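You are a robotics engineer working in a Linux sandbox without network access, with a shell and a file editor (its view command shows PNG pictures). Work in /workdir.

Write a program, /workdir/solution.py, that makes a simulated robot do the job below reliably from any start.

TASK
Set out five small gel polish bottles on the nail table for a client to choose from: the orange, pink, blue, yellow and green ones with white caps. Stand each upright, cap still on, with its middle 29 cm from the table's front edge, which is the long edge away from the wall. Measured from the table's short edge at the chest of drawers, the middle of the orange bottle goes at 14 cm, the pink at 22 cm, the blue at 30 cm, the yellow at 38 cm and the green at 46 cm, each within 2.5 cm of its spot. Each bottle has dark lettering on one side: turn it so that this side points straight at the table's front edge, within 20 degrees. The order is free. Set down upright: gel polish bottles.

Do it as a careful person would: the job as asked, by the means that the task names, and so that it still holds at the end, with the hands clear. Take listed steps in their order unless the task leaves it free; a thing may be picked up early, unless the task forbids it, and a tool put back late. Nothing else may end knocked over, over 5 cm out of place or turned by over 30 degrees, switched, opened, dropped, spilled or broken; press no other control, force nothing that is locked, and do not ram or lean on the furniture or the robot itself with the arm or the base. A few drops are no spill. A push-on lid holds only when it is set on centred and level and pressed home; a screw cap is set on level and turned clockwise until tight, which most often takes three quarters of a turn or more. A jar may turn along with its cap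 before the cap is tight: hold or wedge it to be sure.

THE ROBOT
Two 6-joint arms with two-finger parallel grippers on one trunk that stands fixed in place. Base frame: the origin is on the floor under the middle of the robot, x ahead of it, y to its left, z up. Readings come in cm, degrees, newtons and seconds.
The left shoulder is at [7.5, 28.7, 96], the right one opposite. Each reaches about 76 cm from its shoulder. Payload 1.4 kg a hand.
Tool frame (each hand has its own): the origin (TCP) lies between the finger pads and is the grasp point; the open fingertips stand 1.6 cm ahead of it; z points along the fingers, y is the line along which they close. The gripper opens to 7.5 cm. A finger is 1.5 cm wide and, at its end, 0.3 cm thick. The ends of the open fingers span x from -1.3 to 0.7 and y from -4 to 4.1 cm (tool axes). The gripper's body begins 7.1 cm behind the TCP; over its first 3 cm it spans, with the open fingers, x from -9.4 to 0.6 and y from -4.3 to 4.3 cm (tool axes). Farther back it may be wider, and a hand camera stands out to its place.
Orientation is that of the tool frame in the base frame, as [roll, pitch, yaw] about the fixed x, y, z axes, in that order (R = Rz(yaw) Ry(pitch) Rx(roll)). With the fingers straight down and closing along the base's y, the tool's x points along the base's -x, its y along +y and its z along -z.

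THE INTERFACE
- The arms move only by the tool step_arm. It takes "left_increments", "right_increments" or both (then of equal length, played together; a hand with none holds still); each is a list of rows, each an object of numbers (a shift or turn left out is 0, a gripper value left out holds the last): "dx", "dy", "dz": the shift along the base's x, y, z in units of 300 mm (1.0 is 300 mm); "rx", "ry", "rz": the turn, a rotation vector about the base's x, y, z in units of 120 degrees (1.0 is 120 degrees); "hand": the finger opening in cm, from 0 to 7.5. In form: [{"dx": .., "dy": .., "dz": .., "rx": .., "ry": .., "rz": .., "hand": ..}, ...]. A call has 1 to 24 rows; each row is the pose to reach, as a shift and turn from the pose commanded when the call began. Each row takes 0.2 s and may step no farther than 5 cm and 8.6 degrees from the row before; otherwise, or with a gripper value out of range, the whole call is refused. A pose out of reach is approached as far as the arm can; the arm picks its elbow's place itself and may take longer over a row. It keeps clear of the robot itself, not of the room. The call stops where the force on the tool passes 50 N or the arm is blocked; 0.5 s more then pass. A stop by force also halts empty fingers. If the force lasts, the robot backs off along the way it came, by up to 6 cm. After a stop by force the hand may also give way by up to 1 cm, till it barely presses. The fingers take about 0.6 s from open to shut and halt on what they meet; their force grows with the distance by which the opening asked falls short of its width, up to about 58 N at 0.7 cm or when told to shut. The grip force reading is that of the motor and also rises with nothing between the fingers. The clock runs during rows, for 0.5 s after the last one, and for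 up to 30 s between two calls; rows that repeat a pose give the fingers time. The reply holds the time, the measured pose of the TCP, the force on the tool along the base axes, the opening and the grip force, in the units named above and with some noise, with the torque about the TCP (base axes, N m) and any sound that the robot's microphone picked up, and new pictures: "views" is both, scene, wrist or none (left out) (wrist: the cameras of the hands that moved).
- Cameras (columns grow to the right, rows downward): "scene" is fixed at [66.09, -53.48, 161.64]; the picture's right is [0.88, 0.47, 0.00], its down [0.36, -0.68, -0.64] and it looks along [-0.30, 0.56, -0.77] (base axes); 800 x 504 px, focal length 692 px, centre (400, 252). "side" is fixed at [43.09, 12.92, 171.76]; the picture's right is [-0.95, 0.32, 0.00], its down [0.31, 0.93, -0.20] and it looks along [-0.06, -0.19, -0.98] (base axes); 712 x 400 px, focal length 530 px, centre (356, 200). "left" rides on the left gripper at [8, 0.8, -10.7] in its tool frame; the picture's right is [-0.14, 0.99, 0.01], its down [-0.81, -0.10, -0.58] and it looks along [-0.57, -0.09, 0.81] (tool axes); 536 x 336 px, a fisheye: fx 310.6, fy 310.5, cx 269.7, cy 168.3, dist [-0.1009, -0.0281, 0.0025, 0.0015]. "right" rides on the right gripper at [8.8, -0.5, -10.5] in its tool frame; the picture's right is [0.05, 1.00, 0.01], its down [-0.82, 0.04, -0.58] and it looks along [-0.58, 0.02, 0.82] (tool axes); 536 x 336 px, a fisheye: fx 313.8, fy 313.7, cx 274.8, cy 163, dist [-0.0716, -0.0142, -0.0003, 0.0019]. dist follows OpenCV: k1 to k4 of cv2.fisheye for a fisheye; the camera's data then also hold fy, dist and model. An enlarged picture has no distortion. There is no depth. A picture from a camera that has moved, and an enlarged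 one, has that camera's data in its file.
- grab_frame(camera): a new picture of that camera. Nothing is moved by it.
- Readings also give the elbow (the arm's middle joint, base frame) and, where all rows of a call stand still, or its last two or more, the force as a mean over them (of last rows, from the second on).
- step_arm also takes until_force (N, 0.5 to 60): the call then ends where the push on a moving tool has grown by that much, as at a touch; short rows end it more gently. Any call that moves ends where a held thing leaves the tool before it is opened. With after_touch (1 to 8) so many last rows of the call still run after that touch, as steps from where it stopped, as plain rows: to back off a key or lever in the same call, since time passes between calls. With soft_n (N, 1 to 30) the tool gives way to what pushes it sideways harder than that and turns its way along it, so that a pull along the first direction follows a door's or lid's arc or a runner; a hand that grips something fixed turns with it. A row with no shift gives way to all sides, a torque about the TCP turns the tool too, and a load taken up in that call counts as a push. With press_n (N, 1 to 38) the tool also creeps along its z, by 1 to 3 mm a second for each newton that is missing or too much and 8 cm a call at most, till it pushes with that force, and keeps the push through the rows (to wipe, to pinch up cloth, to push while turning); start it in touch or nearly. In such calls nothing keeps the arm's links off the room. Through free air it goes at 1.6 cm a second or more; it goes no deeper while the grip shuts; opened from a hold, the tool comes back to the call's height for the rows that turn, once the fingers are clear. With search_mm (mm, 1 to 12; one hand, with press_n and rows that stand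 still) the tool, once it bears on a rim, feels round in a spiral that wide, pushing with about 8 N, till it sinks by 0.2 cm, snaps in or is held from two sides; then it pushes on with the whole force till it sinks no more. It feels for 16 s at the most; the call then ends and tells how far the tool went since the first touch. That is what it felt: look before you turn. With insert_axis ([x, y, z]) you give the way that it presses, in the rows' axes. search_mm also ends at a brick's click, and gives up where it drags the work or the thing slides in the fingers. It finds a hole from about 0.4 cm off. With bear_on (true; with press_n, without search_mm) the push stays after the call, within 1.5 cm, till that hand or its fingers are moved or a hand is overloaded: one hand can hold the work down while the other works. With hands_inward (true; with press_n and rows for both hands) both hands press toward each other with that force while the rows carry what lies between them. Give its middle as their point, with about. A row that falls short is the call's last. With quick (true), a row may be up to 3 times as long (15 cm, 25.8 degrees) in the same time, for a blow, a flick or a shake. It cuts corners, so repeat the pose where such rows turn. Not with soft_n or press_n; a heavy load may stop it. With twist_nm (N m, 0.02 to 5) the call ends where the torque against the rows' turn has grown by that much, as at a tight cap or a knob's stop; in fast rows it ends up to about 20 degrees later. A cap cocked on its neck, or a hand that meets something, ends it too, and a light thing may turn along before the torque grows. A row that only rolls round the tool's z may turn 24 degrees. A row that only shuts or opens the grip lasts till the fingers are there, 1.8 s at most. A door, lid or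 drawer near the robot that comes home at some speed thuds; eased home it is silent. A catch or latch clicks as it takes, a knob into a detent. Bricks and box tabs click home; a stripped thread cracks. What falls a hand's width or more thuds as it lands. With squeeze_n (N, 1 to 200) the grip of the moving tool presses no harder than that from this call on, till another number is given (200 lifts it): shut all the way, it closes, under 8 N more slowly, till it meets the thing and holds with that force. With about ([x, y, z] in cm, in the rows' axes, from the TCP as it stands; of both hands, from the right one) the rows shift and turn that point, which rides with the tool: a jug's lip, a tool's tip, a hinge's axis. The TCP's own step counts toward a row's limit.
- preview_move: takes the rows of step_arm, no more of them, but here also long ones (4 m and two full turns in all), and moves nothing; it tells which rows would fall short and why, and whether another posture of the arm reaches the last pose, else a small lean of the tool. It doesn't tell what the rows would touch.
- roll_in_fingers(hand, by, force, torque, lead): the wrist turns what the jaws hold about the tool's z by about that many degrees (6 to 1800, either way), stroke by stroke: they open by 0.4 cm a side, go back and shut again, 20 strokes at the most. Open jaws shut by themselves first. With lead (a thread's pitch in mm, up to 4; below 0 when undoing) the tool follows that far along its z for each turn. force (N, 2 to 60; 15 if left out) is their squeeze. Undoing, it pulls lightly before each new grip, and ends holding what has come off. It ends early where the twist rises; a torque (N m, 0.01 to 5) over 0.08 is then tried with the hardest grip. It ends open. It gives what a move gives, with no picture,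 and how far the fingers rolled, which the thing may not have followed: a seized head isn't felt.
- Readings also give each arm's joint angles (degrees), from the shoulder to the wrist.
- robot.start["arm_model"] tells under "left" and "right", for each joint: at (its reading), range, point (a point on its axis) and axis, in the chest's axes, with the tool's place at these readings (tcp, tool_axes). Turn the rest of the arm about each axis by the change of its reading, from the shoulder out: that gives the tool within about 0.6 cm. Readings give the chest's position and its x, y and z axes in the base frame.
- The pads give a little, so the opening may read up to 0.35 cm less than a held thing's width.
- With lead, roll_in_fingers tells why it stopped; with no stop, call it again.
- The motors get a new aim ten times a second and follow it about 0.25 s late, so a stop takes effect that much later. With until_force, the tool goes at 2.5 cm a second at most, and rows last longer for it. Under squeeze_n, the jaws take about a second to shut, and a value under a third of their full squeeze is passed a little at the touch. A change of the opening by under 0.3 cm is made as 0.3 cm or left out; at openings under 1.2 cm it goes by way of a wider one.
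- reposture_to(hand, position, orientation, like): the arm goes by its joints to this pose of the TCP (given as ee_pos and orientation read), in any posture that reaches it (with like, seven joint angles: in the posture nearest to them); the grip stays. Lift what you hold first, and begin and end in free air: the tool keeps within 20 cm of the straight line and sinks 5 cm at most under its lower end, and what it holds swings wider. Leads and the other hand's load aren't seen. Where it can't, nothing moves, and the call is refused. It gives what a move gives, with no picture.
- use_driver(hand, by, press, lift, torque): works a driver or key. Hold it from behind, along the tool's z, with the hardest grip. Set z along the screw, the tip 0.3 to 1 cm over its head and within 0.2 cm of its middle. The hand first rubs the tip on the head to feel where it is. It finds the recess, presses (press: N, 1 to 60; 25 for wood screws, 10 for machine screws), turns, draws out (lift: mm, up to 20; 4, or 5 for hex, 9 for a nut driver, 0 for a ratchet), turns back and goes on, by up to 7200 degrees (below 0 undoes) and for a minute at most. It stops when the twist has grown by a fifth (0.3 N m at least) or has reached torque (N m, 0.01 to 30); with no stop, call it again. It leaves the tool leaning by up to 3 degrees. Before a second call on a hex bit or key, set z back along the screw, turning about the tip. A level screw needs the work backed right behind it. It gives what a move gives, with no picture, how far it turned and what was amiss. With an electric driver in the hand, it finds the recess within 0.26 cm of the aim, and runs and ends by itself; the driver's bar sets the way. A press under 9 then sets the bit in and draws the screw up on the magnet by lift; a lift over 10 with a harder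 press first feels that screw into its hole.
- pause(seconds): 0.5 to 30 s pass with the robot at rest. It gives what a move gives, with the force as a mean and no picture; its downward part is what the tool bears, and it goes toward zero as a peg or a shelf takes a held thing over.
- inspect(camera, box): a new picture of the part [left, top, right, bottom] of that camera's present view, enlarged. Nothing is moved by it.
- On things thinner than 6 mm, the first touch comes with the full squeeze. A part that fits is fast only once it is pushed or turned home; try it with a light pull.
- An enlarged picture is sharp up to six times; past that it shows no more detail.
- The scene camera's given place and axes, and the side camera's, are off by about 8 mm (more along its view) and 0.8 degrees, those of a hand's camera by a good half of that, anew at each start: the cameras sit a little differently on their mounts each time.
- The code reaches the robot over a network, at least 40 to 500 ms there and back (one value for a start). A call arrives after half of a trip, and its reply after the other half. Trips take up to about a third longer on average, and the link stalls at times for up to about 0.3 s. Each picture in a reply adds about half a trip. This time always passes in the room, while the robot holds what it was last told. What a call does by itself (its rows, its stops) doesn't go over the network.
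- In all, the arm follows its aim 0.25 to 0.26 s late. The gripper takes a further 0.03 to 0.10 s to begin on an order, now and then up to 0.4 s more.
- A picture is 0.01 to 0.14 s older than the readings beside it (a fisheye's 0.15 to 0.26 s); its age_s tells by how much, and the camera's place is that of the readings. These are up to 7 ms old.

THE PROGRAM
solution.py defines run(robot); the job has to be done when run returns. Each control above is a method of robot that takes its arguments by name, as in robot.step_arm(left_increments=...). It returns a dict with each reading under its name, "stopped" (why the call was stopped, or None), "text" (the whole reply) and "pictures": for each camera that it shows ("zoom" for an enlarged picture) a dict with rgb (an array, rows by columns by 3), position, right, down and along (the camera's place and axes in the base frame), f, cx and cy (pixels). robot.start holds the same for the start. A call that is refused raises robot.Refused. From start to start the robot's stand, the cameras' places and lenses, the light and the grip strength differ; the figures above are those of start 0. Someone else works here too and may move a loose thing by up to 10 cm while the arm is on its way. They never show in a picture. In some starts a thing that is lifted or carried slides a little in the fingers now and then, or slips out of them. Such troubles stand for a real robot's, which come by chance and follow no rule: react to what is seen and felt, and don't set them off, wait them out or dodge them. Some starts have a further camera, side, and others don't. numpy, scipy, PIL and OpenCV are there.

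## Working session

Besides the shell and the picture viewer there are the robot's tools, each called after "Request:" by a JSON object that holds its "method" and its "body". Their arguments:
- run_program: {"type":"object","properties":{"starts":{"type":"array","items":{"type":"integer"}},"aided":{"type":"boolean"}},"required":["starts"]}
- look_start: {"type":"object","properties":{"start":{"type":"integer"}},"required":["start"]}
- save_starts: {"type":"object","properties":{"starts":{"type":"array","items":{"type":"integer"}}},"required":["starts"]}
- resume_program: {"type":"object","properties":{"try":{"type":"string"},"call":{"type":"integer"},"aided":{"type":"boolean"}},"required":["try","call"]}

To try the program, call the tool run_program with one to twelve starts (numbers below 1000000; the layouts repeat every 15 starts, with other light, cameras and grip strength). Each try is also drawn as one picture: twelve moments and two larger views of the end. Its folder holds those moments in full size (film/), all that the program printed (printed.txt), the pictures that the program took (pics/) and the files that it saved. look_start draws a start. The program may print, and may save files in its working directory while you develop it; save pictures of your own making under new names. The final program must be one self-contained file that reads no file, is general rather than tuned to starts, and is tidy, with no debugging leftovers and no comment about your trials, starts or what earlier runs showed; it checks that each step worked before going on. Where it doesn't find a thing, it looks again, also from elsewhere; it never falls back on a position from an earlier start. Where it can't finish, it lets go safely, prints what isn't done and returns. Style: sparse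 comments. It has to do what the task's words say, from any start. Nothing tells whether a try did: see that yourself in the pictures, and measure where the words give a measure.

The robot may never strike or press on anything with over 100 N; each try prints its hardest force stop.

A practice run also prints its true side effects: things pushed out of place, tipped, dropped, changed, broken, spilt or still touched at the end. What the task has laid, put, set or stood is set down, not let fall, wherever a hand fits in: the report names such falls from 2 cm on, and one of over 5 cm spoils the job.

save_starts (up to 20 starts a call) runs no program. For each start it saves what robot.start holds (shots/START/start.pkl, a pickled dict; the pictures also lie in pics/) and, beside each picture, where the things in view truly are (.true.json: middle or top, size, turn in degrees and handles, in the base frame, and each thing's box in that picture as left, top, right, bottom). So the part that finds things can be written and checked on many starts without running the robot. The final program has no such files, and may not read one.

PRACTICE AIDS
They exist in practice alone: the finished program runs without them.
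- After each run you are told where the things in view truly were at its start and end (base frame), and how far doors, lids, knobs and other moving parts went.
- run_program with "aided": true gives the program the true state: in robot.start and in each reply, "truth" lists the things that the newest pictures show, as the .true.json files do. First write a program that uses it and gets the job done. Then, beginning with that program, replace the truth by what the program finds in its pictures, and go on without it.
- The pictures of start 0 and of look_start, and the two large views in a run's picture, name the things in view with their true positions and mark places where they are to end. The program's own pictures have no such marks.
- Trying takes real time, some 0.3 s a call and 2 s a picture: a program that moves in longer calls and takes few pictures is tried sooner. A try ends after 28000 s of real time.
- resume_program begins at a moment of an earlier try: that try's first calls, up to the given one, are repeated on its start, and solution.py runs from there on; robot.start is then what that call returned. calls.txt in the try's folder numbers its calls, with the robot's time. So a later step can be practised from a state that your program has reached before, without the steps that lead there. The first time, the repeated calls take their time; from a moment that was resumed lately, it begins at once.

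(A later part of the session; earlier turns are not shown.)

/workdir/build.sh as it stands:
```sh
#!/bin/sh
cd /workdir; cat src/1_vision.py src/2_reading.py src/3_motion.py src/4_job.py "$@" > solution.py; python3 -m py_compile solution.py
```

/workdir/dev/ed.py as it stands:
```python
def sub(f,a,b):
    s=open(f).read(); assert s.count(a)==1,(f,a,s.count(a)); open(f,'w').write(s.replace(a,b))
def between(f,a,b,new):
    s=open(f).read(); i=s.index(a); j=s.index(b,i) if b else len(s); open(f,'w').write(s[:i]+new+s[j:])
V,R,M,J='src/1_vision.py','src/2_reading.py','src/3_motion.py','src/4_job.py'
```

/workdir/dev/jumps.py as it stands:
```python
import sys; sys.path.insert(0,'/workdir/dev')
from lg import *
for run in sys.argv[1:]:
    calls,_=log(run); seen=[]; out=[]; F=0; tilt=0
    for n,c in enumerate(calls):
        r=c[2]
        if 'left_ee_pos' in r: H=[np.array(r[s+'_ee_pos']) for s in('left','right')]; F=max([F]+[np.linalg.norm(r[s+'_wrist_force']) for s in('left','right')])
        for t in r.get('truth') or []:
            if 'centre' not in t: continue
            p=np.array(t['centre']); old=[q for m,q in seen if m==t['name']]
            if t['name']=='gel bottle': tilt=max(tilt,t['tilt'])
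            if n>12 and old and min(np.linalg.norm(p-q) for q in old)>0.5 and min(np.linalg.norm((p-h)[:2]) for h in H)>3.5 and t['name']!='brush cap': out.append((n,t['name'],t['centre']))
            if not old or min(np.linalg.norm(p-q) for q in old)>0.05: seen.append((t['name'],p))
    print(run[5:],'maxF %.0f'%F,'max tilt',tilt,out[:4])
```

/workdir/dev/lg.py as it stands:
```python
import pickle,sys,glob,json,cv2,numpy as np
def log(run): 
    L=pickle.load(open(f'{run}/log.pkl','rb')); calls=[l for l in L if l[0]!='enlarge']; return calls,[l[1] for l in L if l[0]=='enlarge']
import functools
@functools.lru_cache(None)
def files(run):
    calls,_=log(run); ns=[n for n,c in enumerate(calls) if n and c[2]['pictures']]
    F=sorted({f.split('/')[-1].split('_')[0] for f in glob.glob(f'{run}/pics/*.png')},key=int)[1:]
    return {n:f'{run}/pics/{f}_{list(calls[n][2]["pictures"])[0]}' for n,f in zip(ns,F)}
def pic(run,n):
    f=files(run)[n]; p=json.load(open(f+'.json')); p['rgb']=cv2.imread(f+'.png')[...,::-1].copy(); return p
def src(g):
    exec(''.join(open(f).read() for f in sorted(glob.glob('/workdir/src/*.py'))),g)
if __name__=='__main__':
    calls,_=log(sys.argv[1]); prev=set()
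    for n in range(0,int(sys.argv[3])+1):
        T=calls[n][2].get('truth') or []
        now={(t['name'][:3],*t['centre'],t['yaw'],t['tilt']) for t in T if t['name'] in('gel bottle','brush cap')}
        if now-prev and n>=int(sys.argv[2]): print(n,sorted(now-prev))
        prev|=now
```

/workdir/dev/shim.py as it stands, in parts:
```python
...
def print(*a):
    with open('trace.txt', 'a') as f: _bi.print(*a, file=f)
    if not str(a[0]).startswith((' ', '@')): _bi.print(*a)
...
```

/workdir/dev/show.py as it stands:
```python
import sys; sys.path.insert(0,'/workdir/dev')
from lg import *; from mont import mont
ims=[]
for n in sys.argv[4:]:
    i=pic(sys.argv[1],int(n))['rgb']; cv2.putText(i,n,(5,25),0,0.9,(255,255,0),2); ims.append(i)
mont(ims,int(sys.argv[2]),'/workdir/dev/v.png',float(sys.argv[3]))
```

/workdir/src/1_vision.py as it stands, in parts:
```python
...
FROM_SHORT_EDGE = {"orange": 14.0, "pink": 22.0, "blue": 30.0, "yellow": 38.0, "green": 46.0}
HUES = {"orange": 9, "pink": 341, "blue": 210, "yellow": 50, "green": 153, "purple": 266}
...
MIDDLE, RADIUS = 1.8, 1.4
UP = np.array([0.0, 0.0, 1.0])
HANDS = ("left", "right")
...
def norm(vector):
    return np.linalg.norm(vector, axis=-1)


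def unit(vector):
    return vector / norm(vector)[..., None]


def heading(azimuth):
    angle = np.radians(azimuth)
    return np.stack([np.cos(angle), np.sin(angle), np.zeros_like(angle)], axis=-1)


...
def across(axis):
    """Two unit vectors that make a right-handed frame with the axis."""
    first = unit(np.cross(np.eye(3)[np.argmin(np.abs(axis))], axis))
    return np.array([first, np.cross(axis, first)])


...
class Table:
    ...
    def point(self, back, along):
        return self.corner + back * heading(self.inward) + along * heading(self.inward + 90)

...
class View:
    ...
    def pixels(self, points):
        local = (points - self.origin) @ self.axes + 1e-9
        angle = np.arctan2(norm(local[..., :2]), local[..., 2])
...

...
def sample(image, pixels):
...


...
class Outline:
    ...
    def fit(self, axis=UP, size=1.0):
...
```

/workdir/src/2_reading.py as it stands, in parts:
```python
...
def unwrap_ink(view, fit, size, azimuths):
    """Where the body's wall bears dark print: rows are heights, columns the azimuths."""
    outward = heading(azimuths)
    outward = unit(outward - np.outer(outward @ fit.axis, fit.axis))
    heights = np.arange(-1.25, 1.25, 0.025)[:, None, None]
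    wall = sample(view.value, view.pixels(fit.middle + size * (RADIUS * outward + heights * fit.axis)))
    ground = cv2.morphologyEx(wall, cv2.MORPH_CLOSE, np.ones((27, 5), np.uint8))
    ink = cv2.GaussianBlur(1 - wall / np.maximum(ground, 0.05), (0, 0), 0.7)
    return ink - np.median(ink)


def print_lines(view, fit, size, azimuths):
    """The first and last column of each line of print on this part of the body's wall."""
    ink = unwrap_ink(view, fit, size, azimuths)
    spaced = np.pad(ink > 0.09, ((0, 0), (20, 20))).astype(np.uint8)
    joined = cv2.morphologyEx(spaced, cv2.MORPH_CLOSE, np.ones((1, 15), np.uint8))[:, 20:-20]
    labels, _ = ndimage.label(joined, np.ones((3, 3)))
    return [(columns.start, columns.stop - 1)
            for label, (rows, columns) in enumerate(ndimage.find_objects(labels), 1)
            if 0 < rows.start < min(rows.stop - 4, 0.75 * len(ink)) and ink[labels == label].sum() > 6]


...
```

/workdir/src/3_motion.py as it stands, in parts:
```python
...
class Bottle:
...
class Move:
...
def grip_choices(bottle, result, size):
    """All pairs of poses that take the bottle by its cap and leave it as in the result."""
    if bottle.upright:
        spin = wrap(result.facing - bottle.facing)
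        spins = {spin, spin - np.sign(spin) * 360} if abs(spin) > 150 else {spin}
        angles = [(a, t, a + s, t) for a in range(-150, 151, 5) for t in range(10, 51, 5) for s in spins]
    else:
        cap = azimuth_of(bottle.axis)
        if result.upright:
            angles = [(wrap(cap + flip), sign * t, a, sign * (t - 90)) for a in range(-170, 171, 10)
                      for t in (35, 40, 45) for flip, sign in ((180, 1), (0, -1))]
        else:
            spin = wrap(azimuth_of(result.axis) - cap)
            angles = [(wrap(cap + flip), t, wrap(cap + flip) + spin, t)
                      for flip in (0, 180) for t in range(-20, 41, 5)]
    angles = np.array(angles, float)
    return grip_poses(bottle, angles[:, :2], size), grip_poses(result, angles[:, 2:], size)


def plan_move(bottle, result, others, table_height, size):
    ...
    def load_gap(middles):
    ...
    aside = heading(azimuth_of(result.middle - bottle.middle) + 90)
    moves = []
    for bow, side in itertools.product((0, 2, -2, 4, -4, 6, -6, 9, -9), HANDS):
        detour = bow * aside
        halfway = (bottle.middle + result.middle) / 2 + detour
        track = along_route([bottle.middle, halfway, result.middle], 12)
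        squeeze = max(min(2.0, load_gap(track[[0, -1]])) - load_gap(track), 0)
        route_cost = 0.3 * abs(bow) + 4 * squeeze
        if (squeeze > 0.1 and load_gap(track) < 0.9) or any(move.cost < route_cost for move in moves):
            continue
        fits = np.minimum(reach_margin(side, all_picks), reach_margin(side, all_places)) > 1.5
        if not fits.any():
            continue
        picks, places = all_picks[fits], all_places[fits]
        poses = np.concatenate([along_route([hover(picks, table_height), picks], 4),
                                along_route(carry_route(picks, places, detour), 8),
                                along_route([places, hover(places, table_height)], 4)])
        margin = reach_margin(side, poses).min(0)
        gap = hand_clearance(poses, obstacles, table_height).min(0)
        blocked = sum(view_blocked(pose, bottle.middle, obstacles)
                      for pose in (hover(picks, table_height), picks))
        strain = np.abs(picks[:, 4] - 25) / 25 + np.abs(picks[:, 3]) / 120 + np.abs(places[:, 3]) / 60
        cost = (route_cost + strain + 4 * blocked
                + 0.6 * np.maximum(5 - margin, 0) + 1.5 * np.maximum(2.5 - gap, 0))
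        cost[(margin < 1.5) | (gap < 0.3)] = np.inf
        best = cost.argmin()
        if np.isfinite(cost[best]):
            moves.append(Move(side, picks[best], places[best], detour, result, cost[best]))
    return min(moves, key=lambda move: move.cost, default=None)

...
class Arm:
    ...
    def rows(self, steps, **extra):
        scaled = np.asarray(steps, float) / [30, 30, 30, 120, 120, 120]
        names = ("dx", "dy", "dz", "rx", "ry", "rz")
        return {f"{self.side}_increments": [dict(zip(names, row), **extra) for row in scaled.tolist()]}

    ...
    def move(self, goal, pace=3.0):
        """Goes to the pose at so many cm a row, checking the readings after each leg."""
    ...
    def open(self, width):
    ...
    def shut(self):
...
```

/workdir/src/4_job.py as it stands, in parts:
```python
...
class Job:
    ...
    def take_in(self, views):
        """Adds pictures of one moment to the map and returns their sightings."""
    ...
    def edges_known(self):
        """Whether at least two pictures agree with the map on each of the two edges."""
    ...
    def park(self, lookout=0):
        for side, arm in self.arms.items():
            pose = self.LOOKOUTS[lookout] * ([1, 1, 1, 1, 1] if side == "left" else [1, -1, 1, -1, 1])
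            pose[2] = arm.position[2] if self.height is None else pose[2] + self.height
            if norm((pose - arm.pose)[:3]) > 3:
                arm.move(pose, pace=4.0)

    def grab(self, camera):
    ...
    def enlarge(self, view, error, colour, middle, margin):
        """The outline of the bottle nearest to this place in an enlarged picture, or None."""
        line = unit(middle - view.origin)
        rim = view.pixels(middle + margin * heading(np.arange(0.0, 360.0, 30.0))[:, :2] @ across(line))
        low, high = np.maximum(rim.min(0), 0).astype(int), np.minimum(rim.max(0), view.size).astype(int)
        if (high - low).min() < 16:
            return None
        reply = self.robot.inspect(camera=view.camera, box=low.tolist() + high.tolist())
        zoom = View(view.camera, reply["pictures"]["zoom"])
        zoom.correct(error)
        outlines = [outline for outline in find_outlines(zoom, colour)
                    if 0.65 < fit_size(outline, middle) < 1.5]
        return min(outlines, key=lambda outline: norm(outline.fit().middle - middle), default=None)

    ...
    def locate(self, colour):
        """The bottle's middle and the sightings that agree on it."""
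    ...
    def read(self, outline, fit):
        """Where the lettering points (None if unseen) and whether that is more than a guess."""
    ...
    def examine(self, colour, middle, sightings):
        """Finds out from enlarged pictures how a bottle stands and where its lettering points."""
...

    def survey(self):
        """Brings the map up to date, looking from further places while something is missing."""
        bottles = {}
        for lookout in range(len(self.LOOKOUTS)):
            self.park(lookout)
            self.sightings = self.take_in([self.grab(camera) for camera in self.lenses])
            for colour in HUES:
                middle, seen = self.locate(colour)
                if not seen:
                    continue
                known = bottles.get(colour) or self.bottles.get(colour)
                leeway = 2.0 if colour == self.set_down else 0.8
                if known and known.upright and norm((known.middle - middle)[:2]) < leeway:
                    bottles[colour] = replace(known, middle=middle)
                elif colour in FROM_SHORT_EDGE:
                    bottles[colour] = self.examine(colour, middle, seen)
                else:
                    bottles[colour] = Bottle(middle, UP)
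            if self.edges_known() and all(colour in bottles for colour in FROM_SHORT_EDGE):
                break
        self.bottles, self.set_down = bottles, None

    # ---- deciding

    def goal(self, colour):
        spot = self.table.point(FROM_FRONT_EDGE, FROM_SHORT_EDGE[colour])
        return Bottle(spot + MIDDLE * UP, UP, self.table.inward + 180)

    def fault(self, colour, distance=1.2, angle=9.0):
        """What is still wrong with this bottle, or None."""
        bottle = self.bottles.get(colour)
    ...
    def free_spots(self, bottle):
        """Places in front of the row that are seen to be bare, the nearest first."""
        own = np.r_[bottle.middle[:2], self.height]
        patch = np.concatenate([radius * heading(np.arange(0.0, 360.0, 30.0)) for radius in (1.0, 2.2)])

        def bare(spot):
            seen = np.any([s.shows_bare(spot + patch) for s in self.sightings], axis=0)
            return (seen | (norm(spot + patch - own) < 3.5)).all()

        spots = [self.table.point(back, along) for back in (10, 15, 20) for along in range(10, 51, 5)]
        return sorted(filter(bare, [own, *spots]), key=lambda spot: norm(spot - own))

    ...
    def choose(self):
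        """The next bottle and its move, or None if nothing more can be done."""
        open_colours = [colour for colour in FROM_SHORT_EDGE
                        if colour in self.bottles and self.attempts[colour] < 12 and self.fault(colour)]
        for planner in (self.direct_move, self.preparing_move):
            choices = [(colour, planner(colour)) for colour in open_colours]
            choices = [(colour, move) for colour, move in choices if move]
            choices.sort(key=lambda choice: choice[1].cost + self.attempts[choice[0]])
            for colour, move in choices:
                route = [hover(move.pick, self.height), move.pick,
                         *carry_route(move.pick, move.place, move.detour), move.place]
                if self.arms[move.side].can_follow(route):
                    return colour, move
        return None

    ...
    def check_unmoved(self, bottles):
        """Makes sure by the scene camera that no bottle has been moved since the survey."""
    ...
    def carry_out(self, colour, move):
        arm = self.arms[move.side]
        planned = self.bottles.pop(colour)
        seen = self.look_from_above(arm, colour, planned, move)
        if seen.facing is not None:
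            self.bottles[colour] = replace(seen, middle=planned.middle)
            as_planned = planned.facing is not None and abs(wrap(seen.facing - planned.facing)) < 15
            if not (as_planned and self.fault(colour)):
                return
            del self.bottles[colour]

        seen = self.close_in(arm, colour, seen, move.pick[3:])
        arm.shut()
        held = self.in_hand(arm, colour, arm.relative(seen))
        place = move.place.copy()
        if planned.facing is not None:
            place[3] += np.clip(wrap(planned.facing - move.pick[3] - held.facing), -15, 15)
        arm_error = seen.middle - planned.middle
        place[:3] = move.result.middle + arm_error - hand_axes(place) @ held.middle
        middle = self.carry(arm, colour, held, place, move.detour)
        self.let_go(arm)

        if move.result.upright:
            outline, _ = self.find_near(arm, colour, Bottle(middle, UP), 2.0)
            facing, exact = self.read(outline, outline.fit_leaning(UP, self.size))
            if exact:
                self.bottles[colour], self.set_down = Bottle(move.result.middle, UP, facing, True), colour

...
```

View /workdir/dev/v.png

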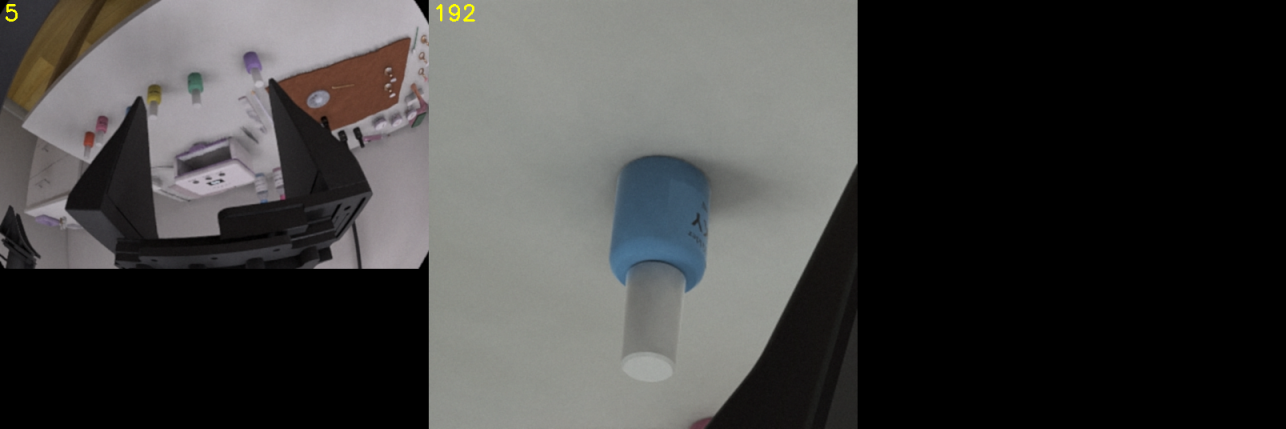

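```bash
cd /workdir && python3 - <<'E'
exec(open('dev/ed.py').read())
between(J,"    def survey(self):","    # ---- deciding",'''    def survey(self):
        """Brings the map up to date, looking from further places while something is missing."""
        bottles = {}
        still_to_look = {colour: set(HANDS) for colour in HUES}
        for lookout in range(len(self.LOOKOUTS)):
            self.park(lookout)
            self.sightings = self.take_in([self.grab(camera) for camera in self.lenses])
            for colour in HUES:
                middle, seen = self.locate(colour)
                if not seen:
                    continue
                known = bottles.get(colour) or self.bottles.get(colour)
                leeway = 2.0 if colour == self.set_down else 0.8
                if known and known.facing is not None and norm((known.middle - middle)[:2]) < leeway:
                    bottles[colour] = replace(known, middle=middle)
                elif colour in FROM_SHORT_EDGE:
                    bottles[colour] = self.examine(colour, middle, seen)
                else:
                    bottles[colour] = Bottle(middle, UP)
                still_to_look[colour] -= {s.view.camera for s in seen if s.outlines[colour].whole}
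                if bottles[colour].facing is not None:
                    still_to_look[colour].clear()
            if self.edges_known() and not any(still_to_look[colour] for colour in FROM_SHORT_EDGE):
                break
        self.bottles, self.set_down = bottles, None
        self.park()

''')
E
./build.sh dev/shim.py; awk 'length>100{print FILENAME":"FNR": "length}' src/*.py
```

```text
src/2_reading.py:39: 103
src/2_reading.py:53: 103
src/3_motion.py:145: 105
src/3_motion.py:178: 102
src/3_motion.py:191: 102
src/3_motion.py:262: 103
src/4_job.py:62: 102
src/4_job.py:73: 103
src/4_job.py:74: 104
src/4_job.py:144: 101
src/4_job.py:191: 104
src/4_job.py:197: 102
src/4_job.py:234: 104
src/4_job.py:385: 106
```

Request:
{"method": "run_program", "body": {"starts": [202], "aided": true}}

```text
start 202: the program ran to its end; ended at 289 s after 204 calls; force stops 0; side effects: none; picture: runs/023_start202/film.png
truly, at the start (base frame, cm): gel bottle middle [42.8, -17.1, 77.6], turned -35.0 degrees; nail table top [76.4, 40.4, 75.4], turned -95.0 degrees; gel bottle middle [41.4, -8.9, 77.6], turned -165.0 degrees; gel bottle middle [44.1, -1.1, 77.6], turned -150.0 degrees; gel bottle middle [42.7, 7.0, 77.6], turned -145.0 degrees; gel bottle middle [45.3, 14.8, 77.6], turned -45.0 degrees; brush cap middle [42.7, 7.0, 79.2], turned -145.0 degrees; brush cap middle [45.3, 14.8, 79.2], turned -45.0 degrees; brush cap middle [44.1, -1.1, 79.2], turned -150.0 degrees; brush cap middle [47.2, 25.7, 79.2], turned 85.0 degrees; brush cap middle [41.4, -8.9, 79.2], turned -165.0 degrees; gel bottle middle [47.2, 25.7, 77.6], turned 85.0 degrees; brush cap middle [42.8, -17.1, 79.2], turned -35.0 degrees; wax picker pencil middle [63.1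, 21.4, 75.8], turned -3.0 degrees; worn emery board middle [65.1, 18.1, 75.6], turned -7.0 degrees; thirty second key middle [70.6, 4.3, 84.1], slid to -0.0 (shut 0.0, open 0.2)
truly, at the end (base frame, cm): gel bottle middle [54.9, -18.7, 77.6], turned -93.0 degrees; nail table top [76.4, 40.4, 75.4], turned -95.0 degrees; gel bottle middle [55.9, -10.7, 77.6], turned -94.0 degrees; gel bottle middle [56.3, -2.8, 77.6], turned -94.0 degrees; gel bottle middle [56.7, 4.5, 77.6], turned -94.0 degrees; gel bottle middle [57.4, 12.5, 77.6], turned -97.0 degrees; brush cap middle [47.2, 25.7, 79.2], turned 85.0 degrees; gel bottle middle [47.2, 25.7, 77.6], turned 85.0 degrees; brush cap middle [54.9, -18.7, 79.2], turned -93.0 degrees; brush cap middle [55.9, -10.7, 79.2], turned -94.0 degrees; brush cap middle [57.4, 12.5, 79.2], turned -97.0 degrees; brush cap middle [56.7, 4.5, 79.2], turned -94.0 degrees; brush cap middle [56.3, -2.8, 79.2], turned -94.0 degrees; wax picker pencil middle [63.1, 21.4, 75.8], turned -3.0 degrees
truly, parts that move: thirty second key slides from 0 (shut) to 2 (open) mm: -0 at the start, -0 to -0 on the way, -0 at the end; tweezer arm turns from 0 (shut) to 3 (open) degrees: -0 at the start, -0 to -0 on the way, -0 at the end; sixty second key slides from 0 (shut) to 2 (open) mm: -0 at the start, -0 to -0 on the way, -0 at the end; ninety second key slides from 0 (shut) to 2 (open) mm: -0 at the start, -0 to -0 on the way, -0 at the end; curing lamp drawer slides from 0 (shut) to 100 (open) mm: 0 at the start, 0 to 0 on the way, 0 at the end
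All five bottles stand on their spots with the lettering to the front.
```

```bash
cd /workdir && python3 dev/ev.py runs/023_*; grep -E 'survey' runs/023_start202/trace.txt | cut -c1-230 | head -2
```

```text
023_start202 t 286.1 moves 5 k 1.000 ['size 1.024'] 0.2,0.4/2 0.6,0.4/1 0.4,0.3/1 0.2,-0.3/1 0.2,-0.3/-2
@25 survey: [ 25.18 -30.79  74.45] -4.0 size 1.024 orange[17.07 15.05] 60 pink[15.07 23.08] -70 blue[17.06 31.08] -54 yellow[15.06 39.09] -50 green[17.08 47.17] 51 purple[18.08 58.21] None? (2.5s)
@69 survey: [ 25.18 -30.67  74.55] -4.0 size 1.024 orange[17.04 15.04] 60 pink[15.05 23.01] -70 blue[17.04 31.06] -54 yellow[15.04 39.08] -50 green[29.31 45.75] -1 purple[18.06 58.13] None? (1.4s)
```

```bash
cd /workdir && python3 - <<'E'
exec(open('dev/ed.py').read())
sub(R,'''    wall = sample(view.value, view.pixels(fit.middle + size * (RADIUS * outward + heights * fit.axis)))
''','''    points = fit.middle + size * (RADIUS * outward + heights * fit.axis)
    wall = sample(view.value, view.pixels(points))
''')
sub(R,'''0.75 * len(ink)) and ink[labels''','''0.75 * len(ink))
            and ink[labels''')
sub(M,'''        angles = [(a, t, a + s, t) for a in range(-150, 151, 5) for t in range(10, 51, 5) for s in spins]''','''        angles = [(a, t, a + s, t)
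                  for a in range(-150, 151, 5) for t in range(10, 51, 5) for s in spins]''')
sub(M,'''        if (squeeze > 0.1 and load_gap(track) < 0.9) or any(move.cost < route_cost for move in moves):''','''        too_tight = squeeze > 0.1 and load_gap(track) < 0.9
        if too_tight or any(move.cost < route_cost for move in moves):''')
sub(M,"strain = np.abs(picks[:, 4] - 25) / 25 + np.abs(picks[:, 3]) / 120 + np.abs(places[:, 3]) / 60","strain = abs(picks[:, 4] - 25) / 25 + abs(picks[:, 3]) / 120 + abs(places[:, 3]) / 60")
sub(M,'''        return {f"{self.side}_increments": [dict(zip(names, row), **extra) for row in scaled.tolist()]}''','''        rows = [dict(zip(names, row), **extra) for row in scaled.tolist()]
        return {f"{self.side}_increments": rows}''')
sub(J,'''            pose = self.LOOKOUTS[lookout] * ([1, 1, 1, 1, 1] if side == "left" else [1, -1, 1, -1, 1])''','''            pose = self.LOOKOUTS[lookout] * (1 if side == "left" else np.array([1, -1, 1, -1, 1]))''')
sub(J,'''        line = unit(middle - view.origin)
        rim = view.pixels(middle + margin * heading(np.arange(0.0, 360.0, 30.0))[:, :2] @ across(line))
        low, high = np.maximum(rim.min(0), 0).astype(int), np.minimum(rim.max(0), view.size).astype(int)
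''','''        circle = heading(np.arange(0.0, 360.0, 30.0))[:, :2] @ across(unit(middle - view.origin))
        rim = np.clip(view.pixels(middle + margin * circle), 0, view.size).astype(int)
        low, high = rim.min(0), rim.max(0)
''')
sub(J,'''                if known and known.facing is not None and norm((known.middle - middle)[:2]) < leeway:''','''                unmoved = known and norm((known.middle - middle)[:2]) < leeway
                if unmoved and known.facing is not None:''')
sub(J,'''        patch = np.concatenate([radius * heading(np.arange(0.0, 360.0, 30.0)) for radius in (1.0, 2.2)])''','''        circle = heading(np.arange(0.0, 360.0, 30.0))
        patch = np.concatenate([circle, 2.2 * circle])''')
sub(J,'''        spots = [self.table.point(back, along) for back in (10, 15, 20) for along in range(10, 51, 5)]''','''        spots = itertools.starmap(self.table.point,
                                  itertools.product((10, 15, 20), range(10, 51, 5)))''')
sub(J,'''        open_colours = [colour for colour in FROM_SHORT_EDGE
                        if colour in self.bottles and self.attempts[colour] < 12 and self.fault(colour)]''','''        open_colours = [colour for colour, attempts in self.attempts.items()
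                        if colour in self.bottles and attempts < 12 and self.fault(colour)]''')
sub(J,'''                self.bottles[colour], self.set_down = Bottle(move.result.middle, UP, facing, True), colour''','''                self.bottles[colour] = Bottle(move.result.middle, UP, facing, True)
                self.set_down = colour''')
sub(J,'''        arm.shut()
        held =''','''        self.check_unmoved(self.bottles)
        arm.shut()
        held =''')
E
awk 'length>100{print FILENAME":"FNR": "length}' src/*.py
cat > dev/exp_strict.py <<'E'

Job.fault.__defaults__ = (0.45, 9.0)
E
./build.sh dev/shim.py dev/exp_strict.py
```

```text
(no output)
```

Request:
{"method": "run_program", "body": {"starts": [212,213], "aided": true}}

```text
start 212: the program ran to its end; ended at 638 s after 515 calls; force stops 0; side effects: none; picture: runs/024_start212/film.png
truly, at the start (base frame, cm): gel bottle middle [37.0, -13.1, 78.9], turned -34.0 degrees; nail table top [69.9, 44.9, 76.7], turned -94.0 degrees; gel bottle middle [35.6, -5.0, 78.9], turned -164.0 degrees; gel bottle middle [38.1, 2.9, 78.9], turned -149.0 degrees; gel bottle middle [36.6, 11.0, 78.9], turned -144.0 degrees; gel bottle middle [39.1, 18.8, 78.9], turned -44.0 degrees; brush cap middle [36.6, 11.0, 80.5], turned -144.0 degrees; brush cap middle [39.1, 18.8, 80.5], turned -44.0 degrees; brush cap middle [35.6, -5.0, 80.5], turned -164.0 degrees; brush cap middle [37.0, -13.1, 80.5], turned -34.0 degrees; brush cap middle [38.1, 2.9, 80.5], turned -149.0 degrees; brush cap middle [40.9, 29.8, 80.5], turned 86.0 degrees; gel bottle middle [40.9, 29.8, 78.9], turned 86.0 degrees; worn emery board middle [58.9, 22.3, 76.9], turned -6.0 degrees; thirty second key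 middle [64.5, 8.6, 85.4], slid to -0.0 (shut 0.0, open 0.2); wax picker pencil middle [59.6, 25.2, 77.0], turned -3.0 degrees
truly, at the end (base frame, cm): gel bottle middle [49.0, -14.8, 78.9], turned -96.0 degrees; nail table top [69.9, 44.9, 76.7], turned -94.0 degrees; gel bottle middle [49.5, -6.6, 78.9], turned -94.0 degrees; gel bottle middle [50.0, 0.7, 78.9], turned -93.0 degrees; gel bottle middle [50.4, 8.7, 78.9], turned -92.0 degrees; gel bottle middle [50.8, 16.8, 78.9], turned -93.0 degrees; brush cap middle [40.9, 29.8, 80.5], turned 86.0 degrees; gel bottle middle [40.9, 29.8, 78.9], turned 86.0 degrees; brush cap middle [49.0, -14.8, 80.5], turned -96.0 degrees; brush cap middle [50.8, 16.8, 80.5], turned -93.0 degrees; brush cap middle [50.4, 8.7, 80.5], turned -92.0 degrees; brush cap middle [49.5, -6.6, 80.5], turned -94.0 degrees; brush cap middle [50.0, 0.7, 80.5], turned -93.0 degrees; worn emery board middle [58.9, 22.3, 76.9], turned -6.0 degrees; wax picker pencil middle [59.6, 25.2, 77.0], turned -3.0 degrees; rhinestone wheel cover middle [60.7, 38.4, 77.8], turned to 141.5 degrees (shut 0.0, open 360.0)
truly, parts that move: thirty second key slides from 0 (shut) to 2 (open) mm: -0 at the start, -0 to -0 on the way, -0 at the end; ninety second key slides from 0 (shut) to 2 (open) mm: -0 at the start, -0 to -0 on the way, -0 at the end; rhinestone wheel cover turns from 0 (shut) to 360 (open) degrees: 141.5 at the start, 141.5 to 141.5 on the way, 141.5 at the end; sixty second key slides from 0 (shut) to 2 (open) mm: -0 at the start, -0 to -0 on the way, -0 at the end; curing lamp drawer slides from 0 (shut) to 100 (open) mm: 0 at the start, 0 to 0 on the way, 0 at the end
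All five bottles stand on their spots with the lettering to the front.

start 213: the program ran to its end; ended at 603 s after 497 calls; force stops 0; side effects: none; picture: runs/024_start213/film.png
truly, at the start (base frame, cm): gel bottle middle [44.4, -8.3, 78.6], turned -27.0 degrees; nail table top [69.8, 53.3, 76.3], turned -87.0 degrees; gel bottle middle [42.0, -0.5, 78.6], turned -157.0 degrees; gel bottle middle [43.5, 7.6, 78.6], turned -142.0 degrees; gel bottle middle [41.0, 15.5, 78.6], turned -137.0 degrees; gel bottle middle [42.5, 23.6, 78.6], turned -37.0 degrees; brush cap middle [41.0, 15.5, 80.1], turned -137.0 degrees; brush cap middle [42.5, 23.6, 80.1], turned -37.0 degrees; brush cap middle [43.5, 7.6, 80.1], turned -142.0 degrees; brush cap middle [42.0, -0.5, 80.1], turned -157.0 degrees; brush cap middle [42.9, 34.7, 80.1], turned 93.0 degrees; gel bottle middle [42.9, 34.7, 78.6], turned 93.0 degrees; brush cap middle [44.4, -8.3, 80.1], turned -27.0 degrees; worn emery board middle [61.7, 29.6, 76.5], turned 1.0 degrees; thirty second key middle [69.0, 16.7, 85.0], slid to -0.0 (shut 0.0, open 0.2); sixty second key middle [69.2, 12.7, 85.0], slid to -0.0 (shut 0.0, open 0.2)
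truly, at the end (base frame, cm): gel bottle middle [56.1, -8.4, 78.6], turned -86.0 degrees; nail table top [69.8, 53.3, 76.3], turned -87.0 degrees; gel bottle middle [55.9, -0.5, 78.6], turned -88.0 degrees; gel bottle middle [55.7, 7.0, 78.6], turned -85.0 degrees; gel bottle middle [55.2, 15.1, 78.6], turned -85.0 degrees; gel bottle middle [54.4, 23.1, 78.6], turned -86.0 degrees; brush cap middle [42.9, 34.7, 80.1], turned 93.0 degrees; gel bottle middle [42.9, 34.7, 78.6], turned 93.0 degrees; brush cap middle [54.4, 23.1, 80.1], turned -86.0 degrees; brush cap middle [55.2, 15.1, 80.1], turned -85.0 degrees; brush cap middle [56.1, -8.4, 80.1], turned -86.0 degrees; brush cap middle [55.7, 7.0, 80.1], turned -85.0 degrees; worn emery board middle [61.7, 29.6, 76.5], turned 1.0 degrees; wax picker pencil middle [62.0, 32.5, 76.7], turned 4.0 degrees; brush cap middle [55.9, -0.5, 80.1], turned -88.0 degrees
truly, parts that move: thirty second key slides from 0 (shut) to 2 (open) mm: -0 at the start, -0 to -0 on the way, -0 at the end; sixty second key slides from 0 (shut) to 2 (open) mm: -0 at the start, -0 to -0 on the way, -0 at the end; tweezer arm turns from 0 (shut) to 3 (open) degrees: -0 at the start, -0 to -0 on the way, -0 at the end; ninety second key slides from 0 (shut) to 2 (open) mm: -0 at the start, -0 to -0 on the way, -0 at the end; curing lamp drawer slides from 0 (shut) to 100 (open) mm: 0 at the start, 0 to 0 on the way, 0 at the end
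The orange bottle slid in the fingers and is set down.
Looking again: the pink bottle is not where it was expected.
All five bottles stand on their spots with the lettering to the front.
```

```bash
cd /workdir && python3 dev/ev.py runs/024_*; python3 dev/jumps.py runs/024_*; grep -E 'survey' runs/024_start212/trace.txt | cut -c50-200
```

```text
024_start212 t 636.2 moves 14 k 1.000 ['size 1.028'] 0.1,0.1/-2 0.1,0.3/0 0.1,-0.4/1 -0.0,-0.4/2 -0.2,-0.3/1
024_start213 t 602.0 moves 15 k 1.000 ['size 1.023'] -0.3,0.2/1 -0.0,0.1/-1 0.2,-0.4/2 0.2,-0.2/2 -0.1,-0.2/1
      The orange bottle slid in the fingers and is set down.
      Looking again: the pink bottle is not where it was expected.
024_start212 maxF 12 max tilt 4 []
024_start213 maxF 13 max tilt 5 [(293, 'gel bottle', [59.1, 1.1, 78.6])]
8 orange[17.2  15.01] 60 pink[15.15 23.04] -70 blue[17.15 31.1 ] -55 yellow[15.13 39.13] -49 green[17.15 47.22] 50? purple[18.16 58.33] None? (1.3s)
8 orange[17.19 15.  ] 60 pink[15.15 23.05] -70 blue[17.14 31.12] -55 yellow[15.13 39.15] -49 green[28.99 45.94] -1 purple[18.17 58.36] None? (1.4s)
8 orange[17.17 15.01] 60 pink[15.13 23.06] -70 blue[17.13 31.12] -55 yellow[29.38 37.56] 0 green[28.95 45.93] -1 purple[18.13 58.31] None? (1.4s)
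28 orange[17.17 15.01] 60 pink[15.13 23.03] -70 blue[29.53 29.35] 0 yellow[29.37 37.57] 0 green[28.96 45.94] -1 purple[18.13 58.32] None? (1.4s)
28 orange[28.99 14.65] -1 pink[15.13 23.06] -70 blue[29.53 29.34] 0 yellow[29.38 37.58] 0 green[28.96 45.96] -1 purple[18.14 58.32] None? (1.4s)
28 orange[28.99 14.66] -1 pink[29.24 22.36] 0 blue[29.53 29.35] 0 yellow[29.38 37.58] 0 green[28.95 45.97] -1 purple[18.13 58.32] None? (1.3s)
28 orange[28.98 14.66] -1 pink[29.24 22.34] 0 blue[29.53 29.34] 0 yellow[29.08 37.77] -1 green[28.93 45.97] -1 purple[18.12 58.31] None? (1.3s)
28 orange[29.42 14.16] 0 pink[29.22 22.33] 0 blue[29.51 29.33] 0 yellow[29.07 37.76] -1 green[28.93 45.96] -1 purple[18.13 58.3 ] None? (1.4s)
28 orange[29.42 14.17] 0 pink[29.21 22.36] 0 blue[29.21 29.72] 0 yellow[29.06 37.75] -1 green[28.92 45.94] -1 purple[18.11 58.28] None? (1.3s)
28 orange[29.55 14.09] -2 pink[29.21 22.35] 0 blue[29.22 29.72] 0 yellow[29.06 37.76] -1 green[28.93 45.93] -1 purple[18.12 58.28] None? (1.3s)
28 orange[29.44 13.63] -1 pink[29.24 22.35] 0 blue[29.24 29.74] 0 yellow[29.09 37.77] -1 green[28.96 45.96] -1 purple[18.14 58.31] None? (1.2s)
28 orange[29.57 14.02] 0 pink[29.21 22.36] 0 blue[29.21 29.73] 0 yellow[29.06 37.75] -1 green[28.92 45.93] -1 purple[18.11 58.29] None? (1.3s)
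28 orange[29.43 14.2 ] -1 pink[29.2  22.33] 0 blue[29.21 29.71] 0 yellow[29.07 37.74] -1 green[28.92 45.92] -1 purple[18.13 58.27] None? (1.3s)
28 orange[29.42 14.26] 0 pink[29.22 22.35] 0 blue[29.21 29.73] 0 yellow[29.07 37.76] -1 green[28.92 45.94] -1 purple[18.13 58.29] None? (1.5s)
28 orange[29.28 14.14] -2 pink[29.21 22.35] 0 blue[29.21 29.73] 0 yellow[29.06 37.75] -1 green[28.92 45.93] -1 purple[18.12 58.29] None? (1.5s)
```

```bash
cd /workdir && grep -B16 -A8 Looking runs/024_start213/trace.txt | cut -c1-190; python3 dev/lg.py runs/024_start213 275 300 | cut -c1-120; grep choose runs/024_start213/trace.txt | cut -c1-100 | sed -n 7,10p
```

```text
   #279 341.9 l d [-1.5   0.    5.85] [53.96, -0.75, 85.45] [178.4, 43.9, 178.8] F [0.4, 1.2, -2.2] 4.62 0.0 
@280 enlarge: left pink [56.22 -1.13 78.12] off [-0.08  0.05  0.14] misfit 0.019 1.00 (0.0s)
@280 read_lettering: -177 47 rel 5 (0.0s)
   #281 343.5 l d [-1.5  0.   5.3] [52.62, -0.81, 90.95] [179.5, 44.2, 179.5] F [0.6, 0.4, -2.2] 4.62 0.0 
   #282 346.4 l d [-25.62  27.81  11.  ] [26.89, 26.78, 102.93] [-179.7, 18.6, 156.1] F [1.4, -1.3, 0.0] 4.62 0.1 
@286 survey: [ 28.84 -24.48  76.01] 3.2 size 1.023 orange[28.81 14.36] 2 pink[29.48 21.65] 0 blue[29.51 29.78] 0 yellow[29.34 37.99] 0 green[29.1  46.12] 0 purple[18.1  58.41] None? (1.6s)
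   #287 preview every row is in reach
@287 choose: pink right [56.68 -1.21 82.04  0.   40.  ] [56.18 -0.89 82.04 -0.09 40.  ] [-0. -0.  0.] 1.2 (0.2s)
   #288 352.5 r d [ 28.2   25.43 -11.74] [55.26, -1.5, 91.43] [178.8, 40.5, 180.0] F [-5.7, -4.8, -0.4] 4.58 0.1 
   #289 354.1 r d [-0.08  0.29 -4.62] [55.15, -1.35, 87.02] [-179.9, 39.8, -179.6] F [-4.0, -4.4, 0.7] 4.58 0.1 
@291 enlarge: right pink [56.69  0.77 79.52] off [-0.37  1.98  1.71] misfit 0.033 1.00 (0.0s)
@291 read_lettering: -175 48 rel -5 (0.0s)
   #292 356.8 r d [ 1.16  2.12 -3.27] [57.55, 1.37, 86.43] [177.2, 43.8, 177.2] F [-4.7, -4.5, 3.8] 4.58 0.1 
   #293 358.5 r d [-1.24 -0.6  -2.68] [55.12, 0.31, 81.13] [-177.2, 36.5, -178.3] F [-5.0, -3.8, 0.6] 4.58 0.1 
   #294 360.1 r d [1.19 0.46 2.62] [55.63, 0.52, 81.79] [-178.5, 38.0, -178.9] F [4.4, 1.7, -0.6] 4.58 0.0 
@295 enlarge: right pink [59.49  2.67 79.8 ] off [2.8  1.9  0.28] misfit 0.099 1.00 (0.0s)
Looking again: the pink bottle is not where it was expected.
   #296 362.5 r d [-1.5  -0.    6.02] [54.63, 0.41, 88.02] [180.0, 38.8, -179.7] F [2.6, 1.3, -1.6] 4.58 0.1 
   #297 363.8 r d [-1.5  -0.01  2.79] [53.32, 0.77, 91.31] [178.9, 39.3, 179.9] F [5.4, 4.5, 0.2] 4.58 0.1 
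   #298 366.7 r d [-26.32 -27.77  10.7 ] [26.79, -26.87, 102.56] [-179.6, 18.1, -155.2] F [1.4, 2.3, -0.7] 4.58 0.0 
@303 enlarge: scene pink [60.08  0.75 78.07] off [ 0.16 -0.3   0.24] misfit 0.023 1.00 (0.0s)
@303 read_lettering: -176 None rel -103 (0.0s)
@304 enlarge: side pink [59.99  1.15 77.41] off [ 0.07  0.1  -0.42] misfit 0.005 1.00 (0.0s)
@304 read_lettering: False None rel False (0.0s)
@304 survey: [ 28.84 -24.48  76.03] 3.2 size 1.023 orange[28.81 14.35] 2 pink[32.47 23.74] 1? blue[29.5  29.77] 0 yellow[29.35 37.97] 0 green[29.1 46.1] 0 purple[18.11 58.39] None? (1.5s)
275 [('bru', 56.0, -0.9, 80.1, -86.0, 1), ('gel', 55.9, -0.9, 78.6, -86.0, 1)]
276 [('bru', 56.2, -1.0, 80.1, -86.0, 1), ('gel', 56.2, -1.0, 78.6, -86.0, 1)]
277 [('bru', 56.3, -1.0, 80.1, -86.0, 1), ('gel', 56.3, -1.1, 78.6, -86.0, 1)]
278 [('bru', 56.3, -1.1, 80.1, -86.0, 0), ('gel', 56.3, -1.1, 78.6, -86.0, 0)]
292 [('bru', 59.0, 1.6, 80.1, -87.0, 0), ('gel', 59.0, 1.6, 78.6, -87.0, 0)]
293 [('bru', 59.1, 1.1, 80.1, -87.0, 0), ('gel', 59.1, 1.1, 78.6, -87.0, 0)]
@225 choose: orange right [56.97 -8.39 82.09  5.   30.  ] [56.59 -8.91 82.09  4.07 30.  ] [ 0. -0.  
@256 choose: pink left [ 42.5   -0.21  81.95 -70.    45.  ] [56.2  -0.9  81.95 -0.25 45.  ] [0. 0. 0
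@287 choose: pink right [56.68 -1.21 82.04  0.   40.  ] [56.18 -0.89 82.04 -0.09 40.  ] [-0. -0.  0.
@305 choose: blue left [56.18  6.95 82.13 -5.   30.  ] [55.67  7.15 82.13 -5.34 30.  ] [-0. -0.  0.]
```

```bash
cd /workdir && grep -A6 -E 'choose: \S+ right' runs/024_start213/trace.txt | grep -E 'enlarge' | cut -c1-100; grep camera_shift runs/024_start213/trace.txt | grep right; python3 - <<'E'
import sys; sys.path.insert(0,'/workdir/dev')
from lg import *
calls,_=log('/workdir/runs/024_start213')
for n in range(288,298):
    r=calls[n][2]; print(n,calls[n][0],r.get('t'),r.get('right_ee_pos'),r.get('right_joint angles'),r.get('right_wrist_torque'),[(k,v['position']) for k,v in r['pictures'].items()],[t['centre'] for t in r.get('truth',[]) if t['name']=='gel bottle' and abs(t['centre'][1])<4])
print(calls[292][2]['text'][:900])
E
python3 dev/show.py runs/024_start213 3 0.8 290 291 295
```

```text
@229 enlarge: right orange [57.51 -6.55 79.02] off [0.1  1.8  1.22] misfit 0.032 1.00 (0.0s)
@291 enlarge: right pink [56.69  0.77 79.52] off [-0.37  1.98  1.71] misfit 0.033 1.00 (0.0s)
@437 enlarge: right pink [56.58  0.83 79.55] off [-0.43  2.01  1.72] misfit 0.036 1.00 (0.0s)
@470 enlarge: right pink [56.77  1.09 79.49] off [-0.35  2.    1.66] misfit 0.036 1.00 (0.0s)
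@0 camera_shift: right 7.49 [0.21 0.33 0.03] (0.0s)
@113 camera_shift: right 7.49 [0.22 0.34 0.05] (0.0s)
@115 camera_shift: right 5.98 [0.21 0.34 0.06] (0.0s)
288 step_arm 352.5 [55.26, -1.5, 91.43] [33.9, 45.6, 0.0, 61.7, 36.8, 110.2, 26.9] [0.02, -0.04, 0.09] [] [[56.3, -1.1, 78.6]]
289 step_arm 354.1 [55.15, -1.35, 87.02] [34.4, 48.5, 0.0, 66.2, 30.7, 111.1, 27.4] [0.05, 0.05, 0.13] [] [[56.3, -1.1, 78.6]]
290 grab_frame None None None None [('scene', array([ 79.32, -64.4 , 138.75]))] [[56.3, -1.1, 78.6]]
291 inspect None None None None [('zoom', array([41.61, -2.16, 89.36]))] [[56.3, -1.1, 78.6]]
292 step_arm 356.8 [57.55, 1.37, 86.43] [35.6, 55.0, 0.0, 57.6, 29.0, 113.1, 29.2] [0.02, 0.01, 0.04] [] [[59.0, 1.6, 78.6]]
293 step_arm 358.5 [55.12, 0.31, 81.13] [35.9, 58.9, 0.0, 58.9, 32.1, 112.0, 29.1] [0.01, -0.06, -0.03] [] [[59.1, 1.1, 78.6]]
294 step_arm 360.1 [55.63, 0.52, 81.79] [35.7, 58.0, 0.0, 59.8, 30.2, 111.7, 28.8] [-0.01, 0.02, -0.01] [] [[59.1, 1.1, 78.6]]
295 inspect None None None None [('zoom', array([42.14, -0.29, 84.64]))] [[59.1, 1.1, 78.6]]
296 step_arm 362.5 [54.63, 0.41, 88.02] [36.1, 50.7, 0.0, 59.4, 36.8, 111.5, 29.4] [0.0, -0.04, 0.01] [] [[59.1, 1.1, 78.6]]
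297 step_arm 363.8 [53.32, 0.77, 91.31] [37.2, 46.4, 0.0, 59.8, 40.1, 111.6, 30.3] [0.06, 0.0, 0.08] [] [[59.1, 1.1, 78.6]]
t: 356.8
left_ee_pos: [26.9, 26.78, 102.93]
left_orientation: [-179.7, 18.6, 156.1]
left_wrist_force: [1.1, -1.1, 0.3]
left_wrist_torque: [0.06, -0.05, 0.08]
left_width: 4.62
left_finger_force: 0.1
left_joint angles: [7.7, -19.1, 0.0, 108.7, 72.6, 84.6, -15.5]
left_elbow: [-0.6, 30.9, 120.9]
right_ee_pos: [57.55, 1.37, 86.43]
right_orientation: [177.2, 43.8, 177.2]
right_wrist_force: [-4.7, -4.5, 3.8]
right_wrist_torque: [0.02, 0.01, 0.04]
right_width: 4.58
right_finger_force: 0.1
right_joint angles: [35.6, 55.0, 0.0, 57.6, 29.0, 113.1, 29.2]
right_elbow: [25.21, -16.18, 111.11]
right joints allow a turn about the tool's z of: [90.0, -150.0]
chest position: [-0.01, -0.01, 95.98]
chest axes: [[1.0, 0.0, 0.0001], [0.0, 1.0, 0.0], [-0.0001, 0.0, 1.0]]
```

View /workdir/dev/v.png

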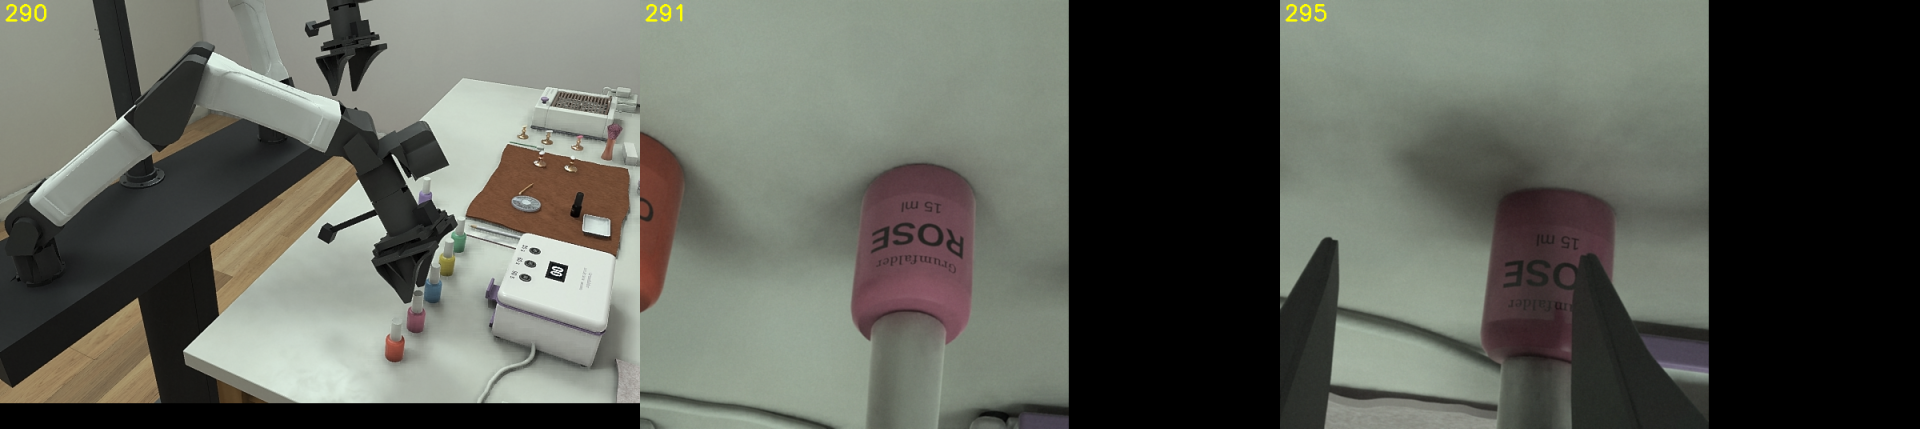

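```bash
cd /workdir; python3 - <<'E'
import glob,re,numpy as np
np.set_printoptions(precision=2,suppress=True)
O=[]
for f in sorted(glob.glob('/workdir/runs/0[12]*/trace.txt')):
    if int(f.split('/')[-2][:3])<12: continue
    want=False
    for l in open(f):
        if 'choose:' in l: want=True
        m=re.search(r'enlarge: (left|right).*off \[(.*?)\] misfit (\S+)',l)
        if m and want:
            want=False
            if float(m.group(3))<0.08: O.append((f.split('/')[-2],np.array(m.group(2).split(),float)))
A=np.array([o[1] for o in O]); print(len(A),A.mean(0),A.std(0),A.min(0),A.max(0))
d={}
for n,o in O: d[n]=max(d.get(n,0),np.linalg.norm(o))
print(np.sort(list(d.values())))
E
```

```text
183 [-0.18  0.22  0.06] [0.51 0.79 0.55] [-1.61 -2.2  -0.9 ] [1.2  2.16 1.74]
[0.52 0.55 0.61 0.62 0.68 0.88 0.89 0.94 1.11 1.13 1.29 1.32 1.35 1.46
 1.47 1.48 1.49 1.51 1.56 1.59 1.63 1.64 1.67 1.78 1.81 2.03 2.16 2.25
 2.3  2.34 2.68 2.78]
```

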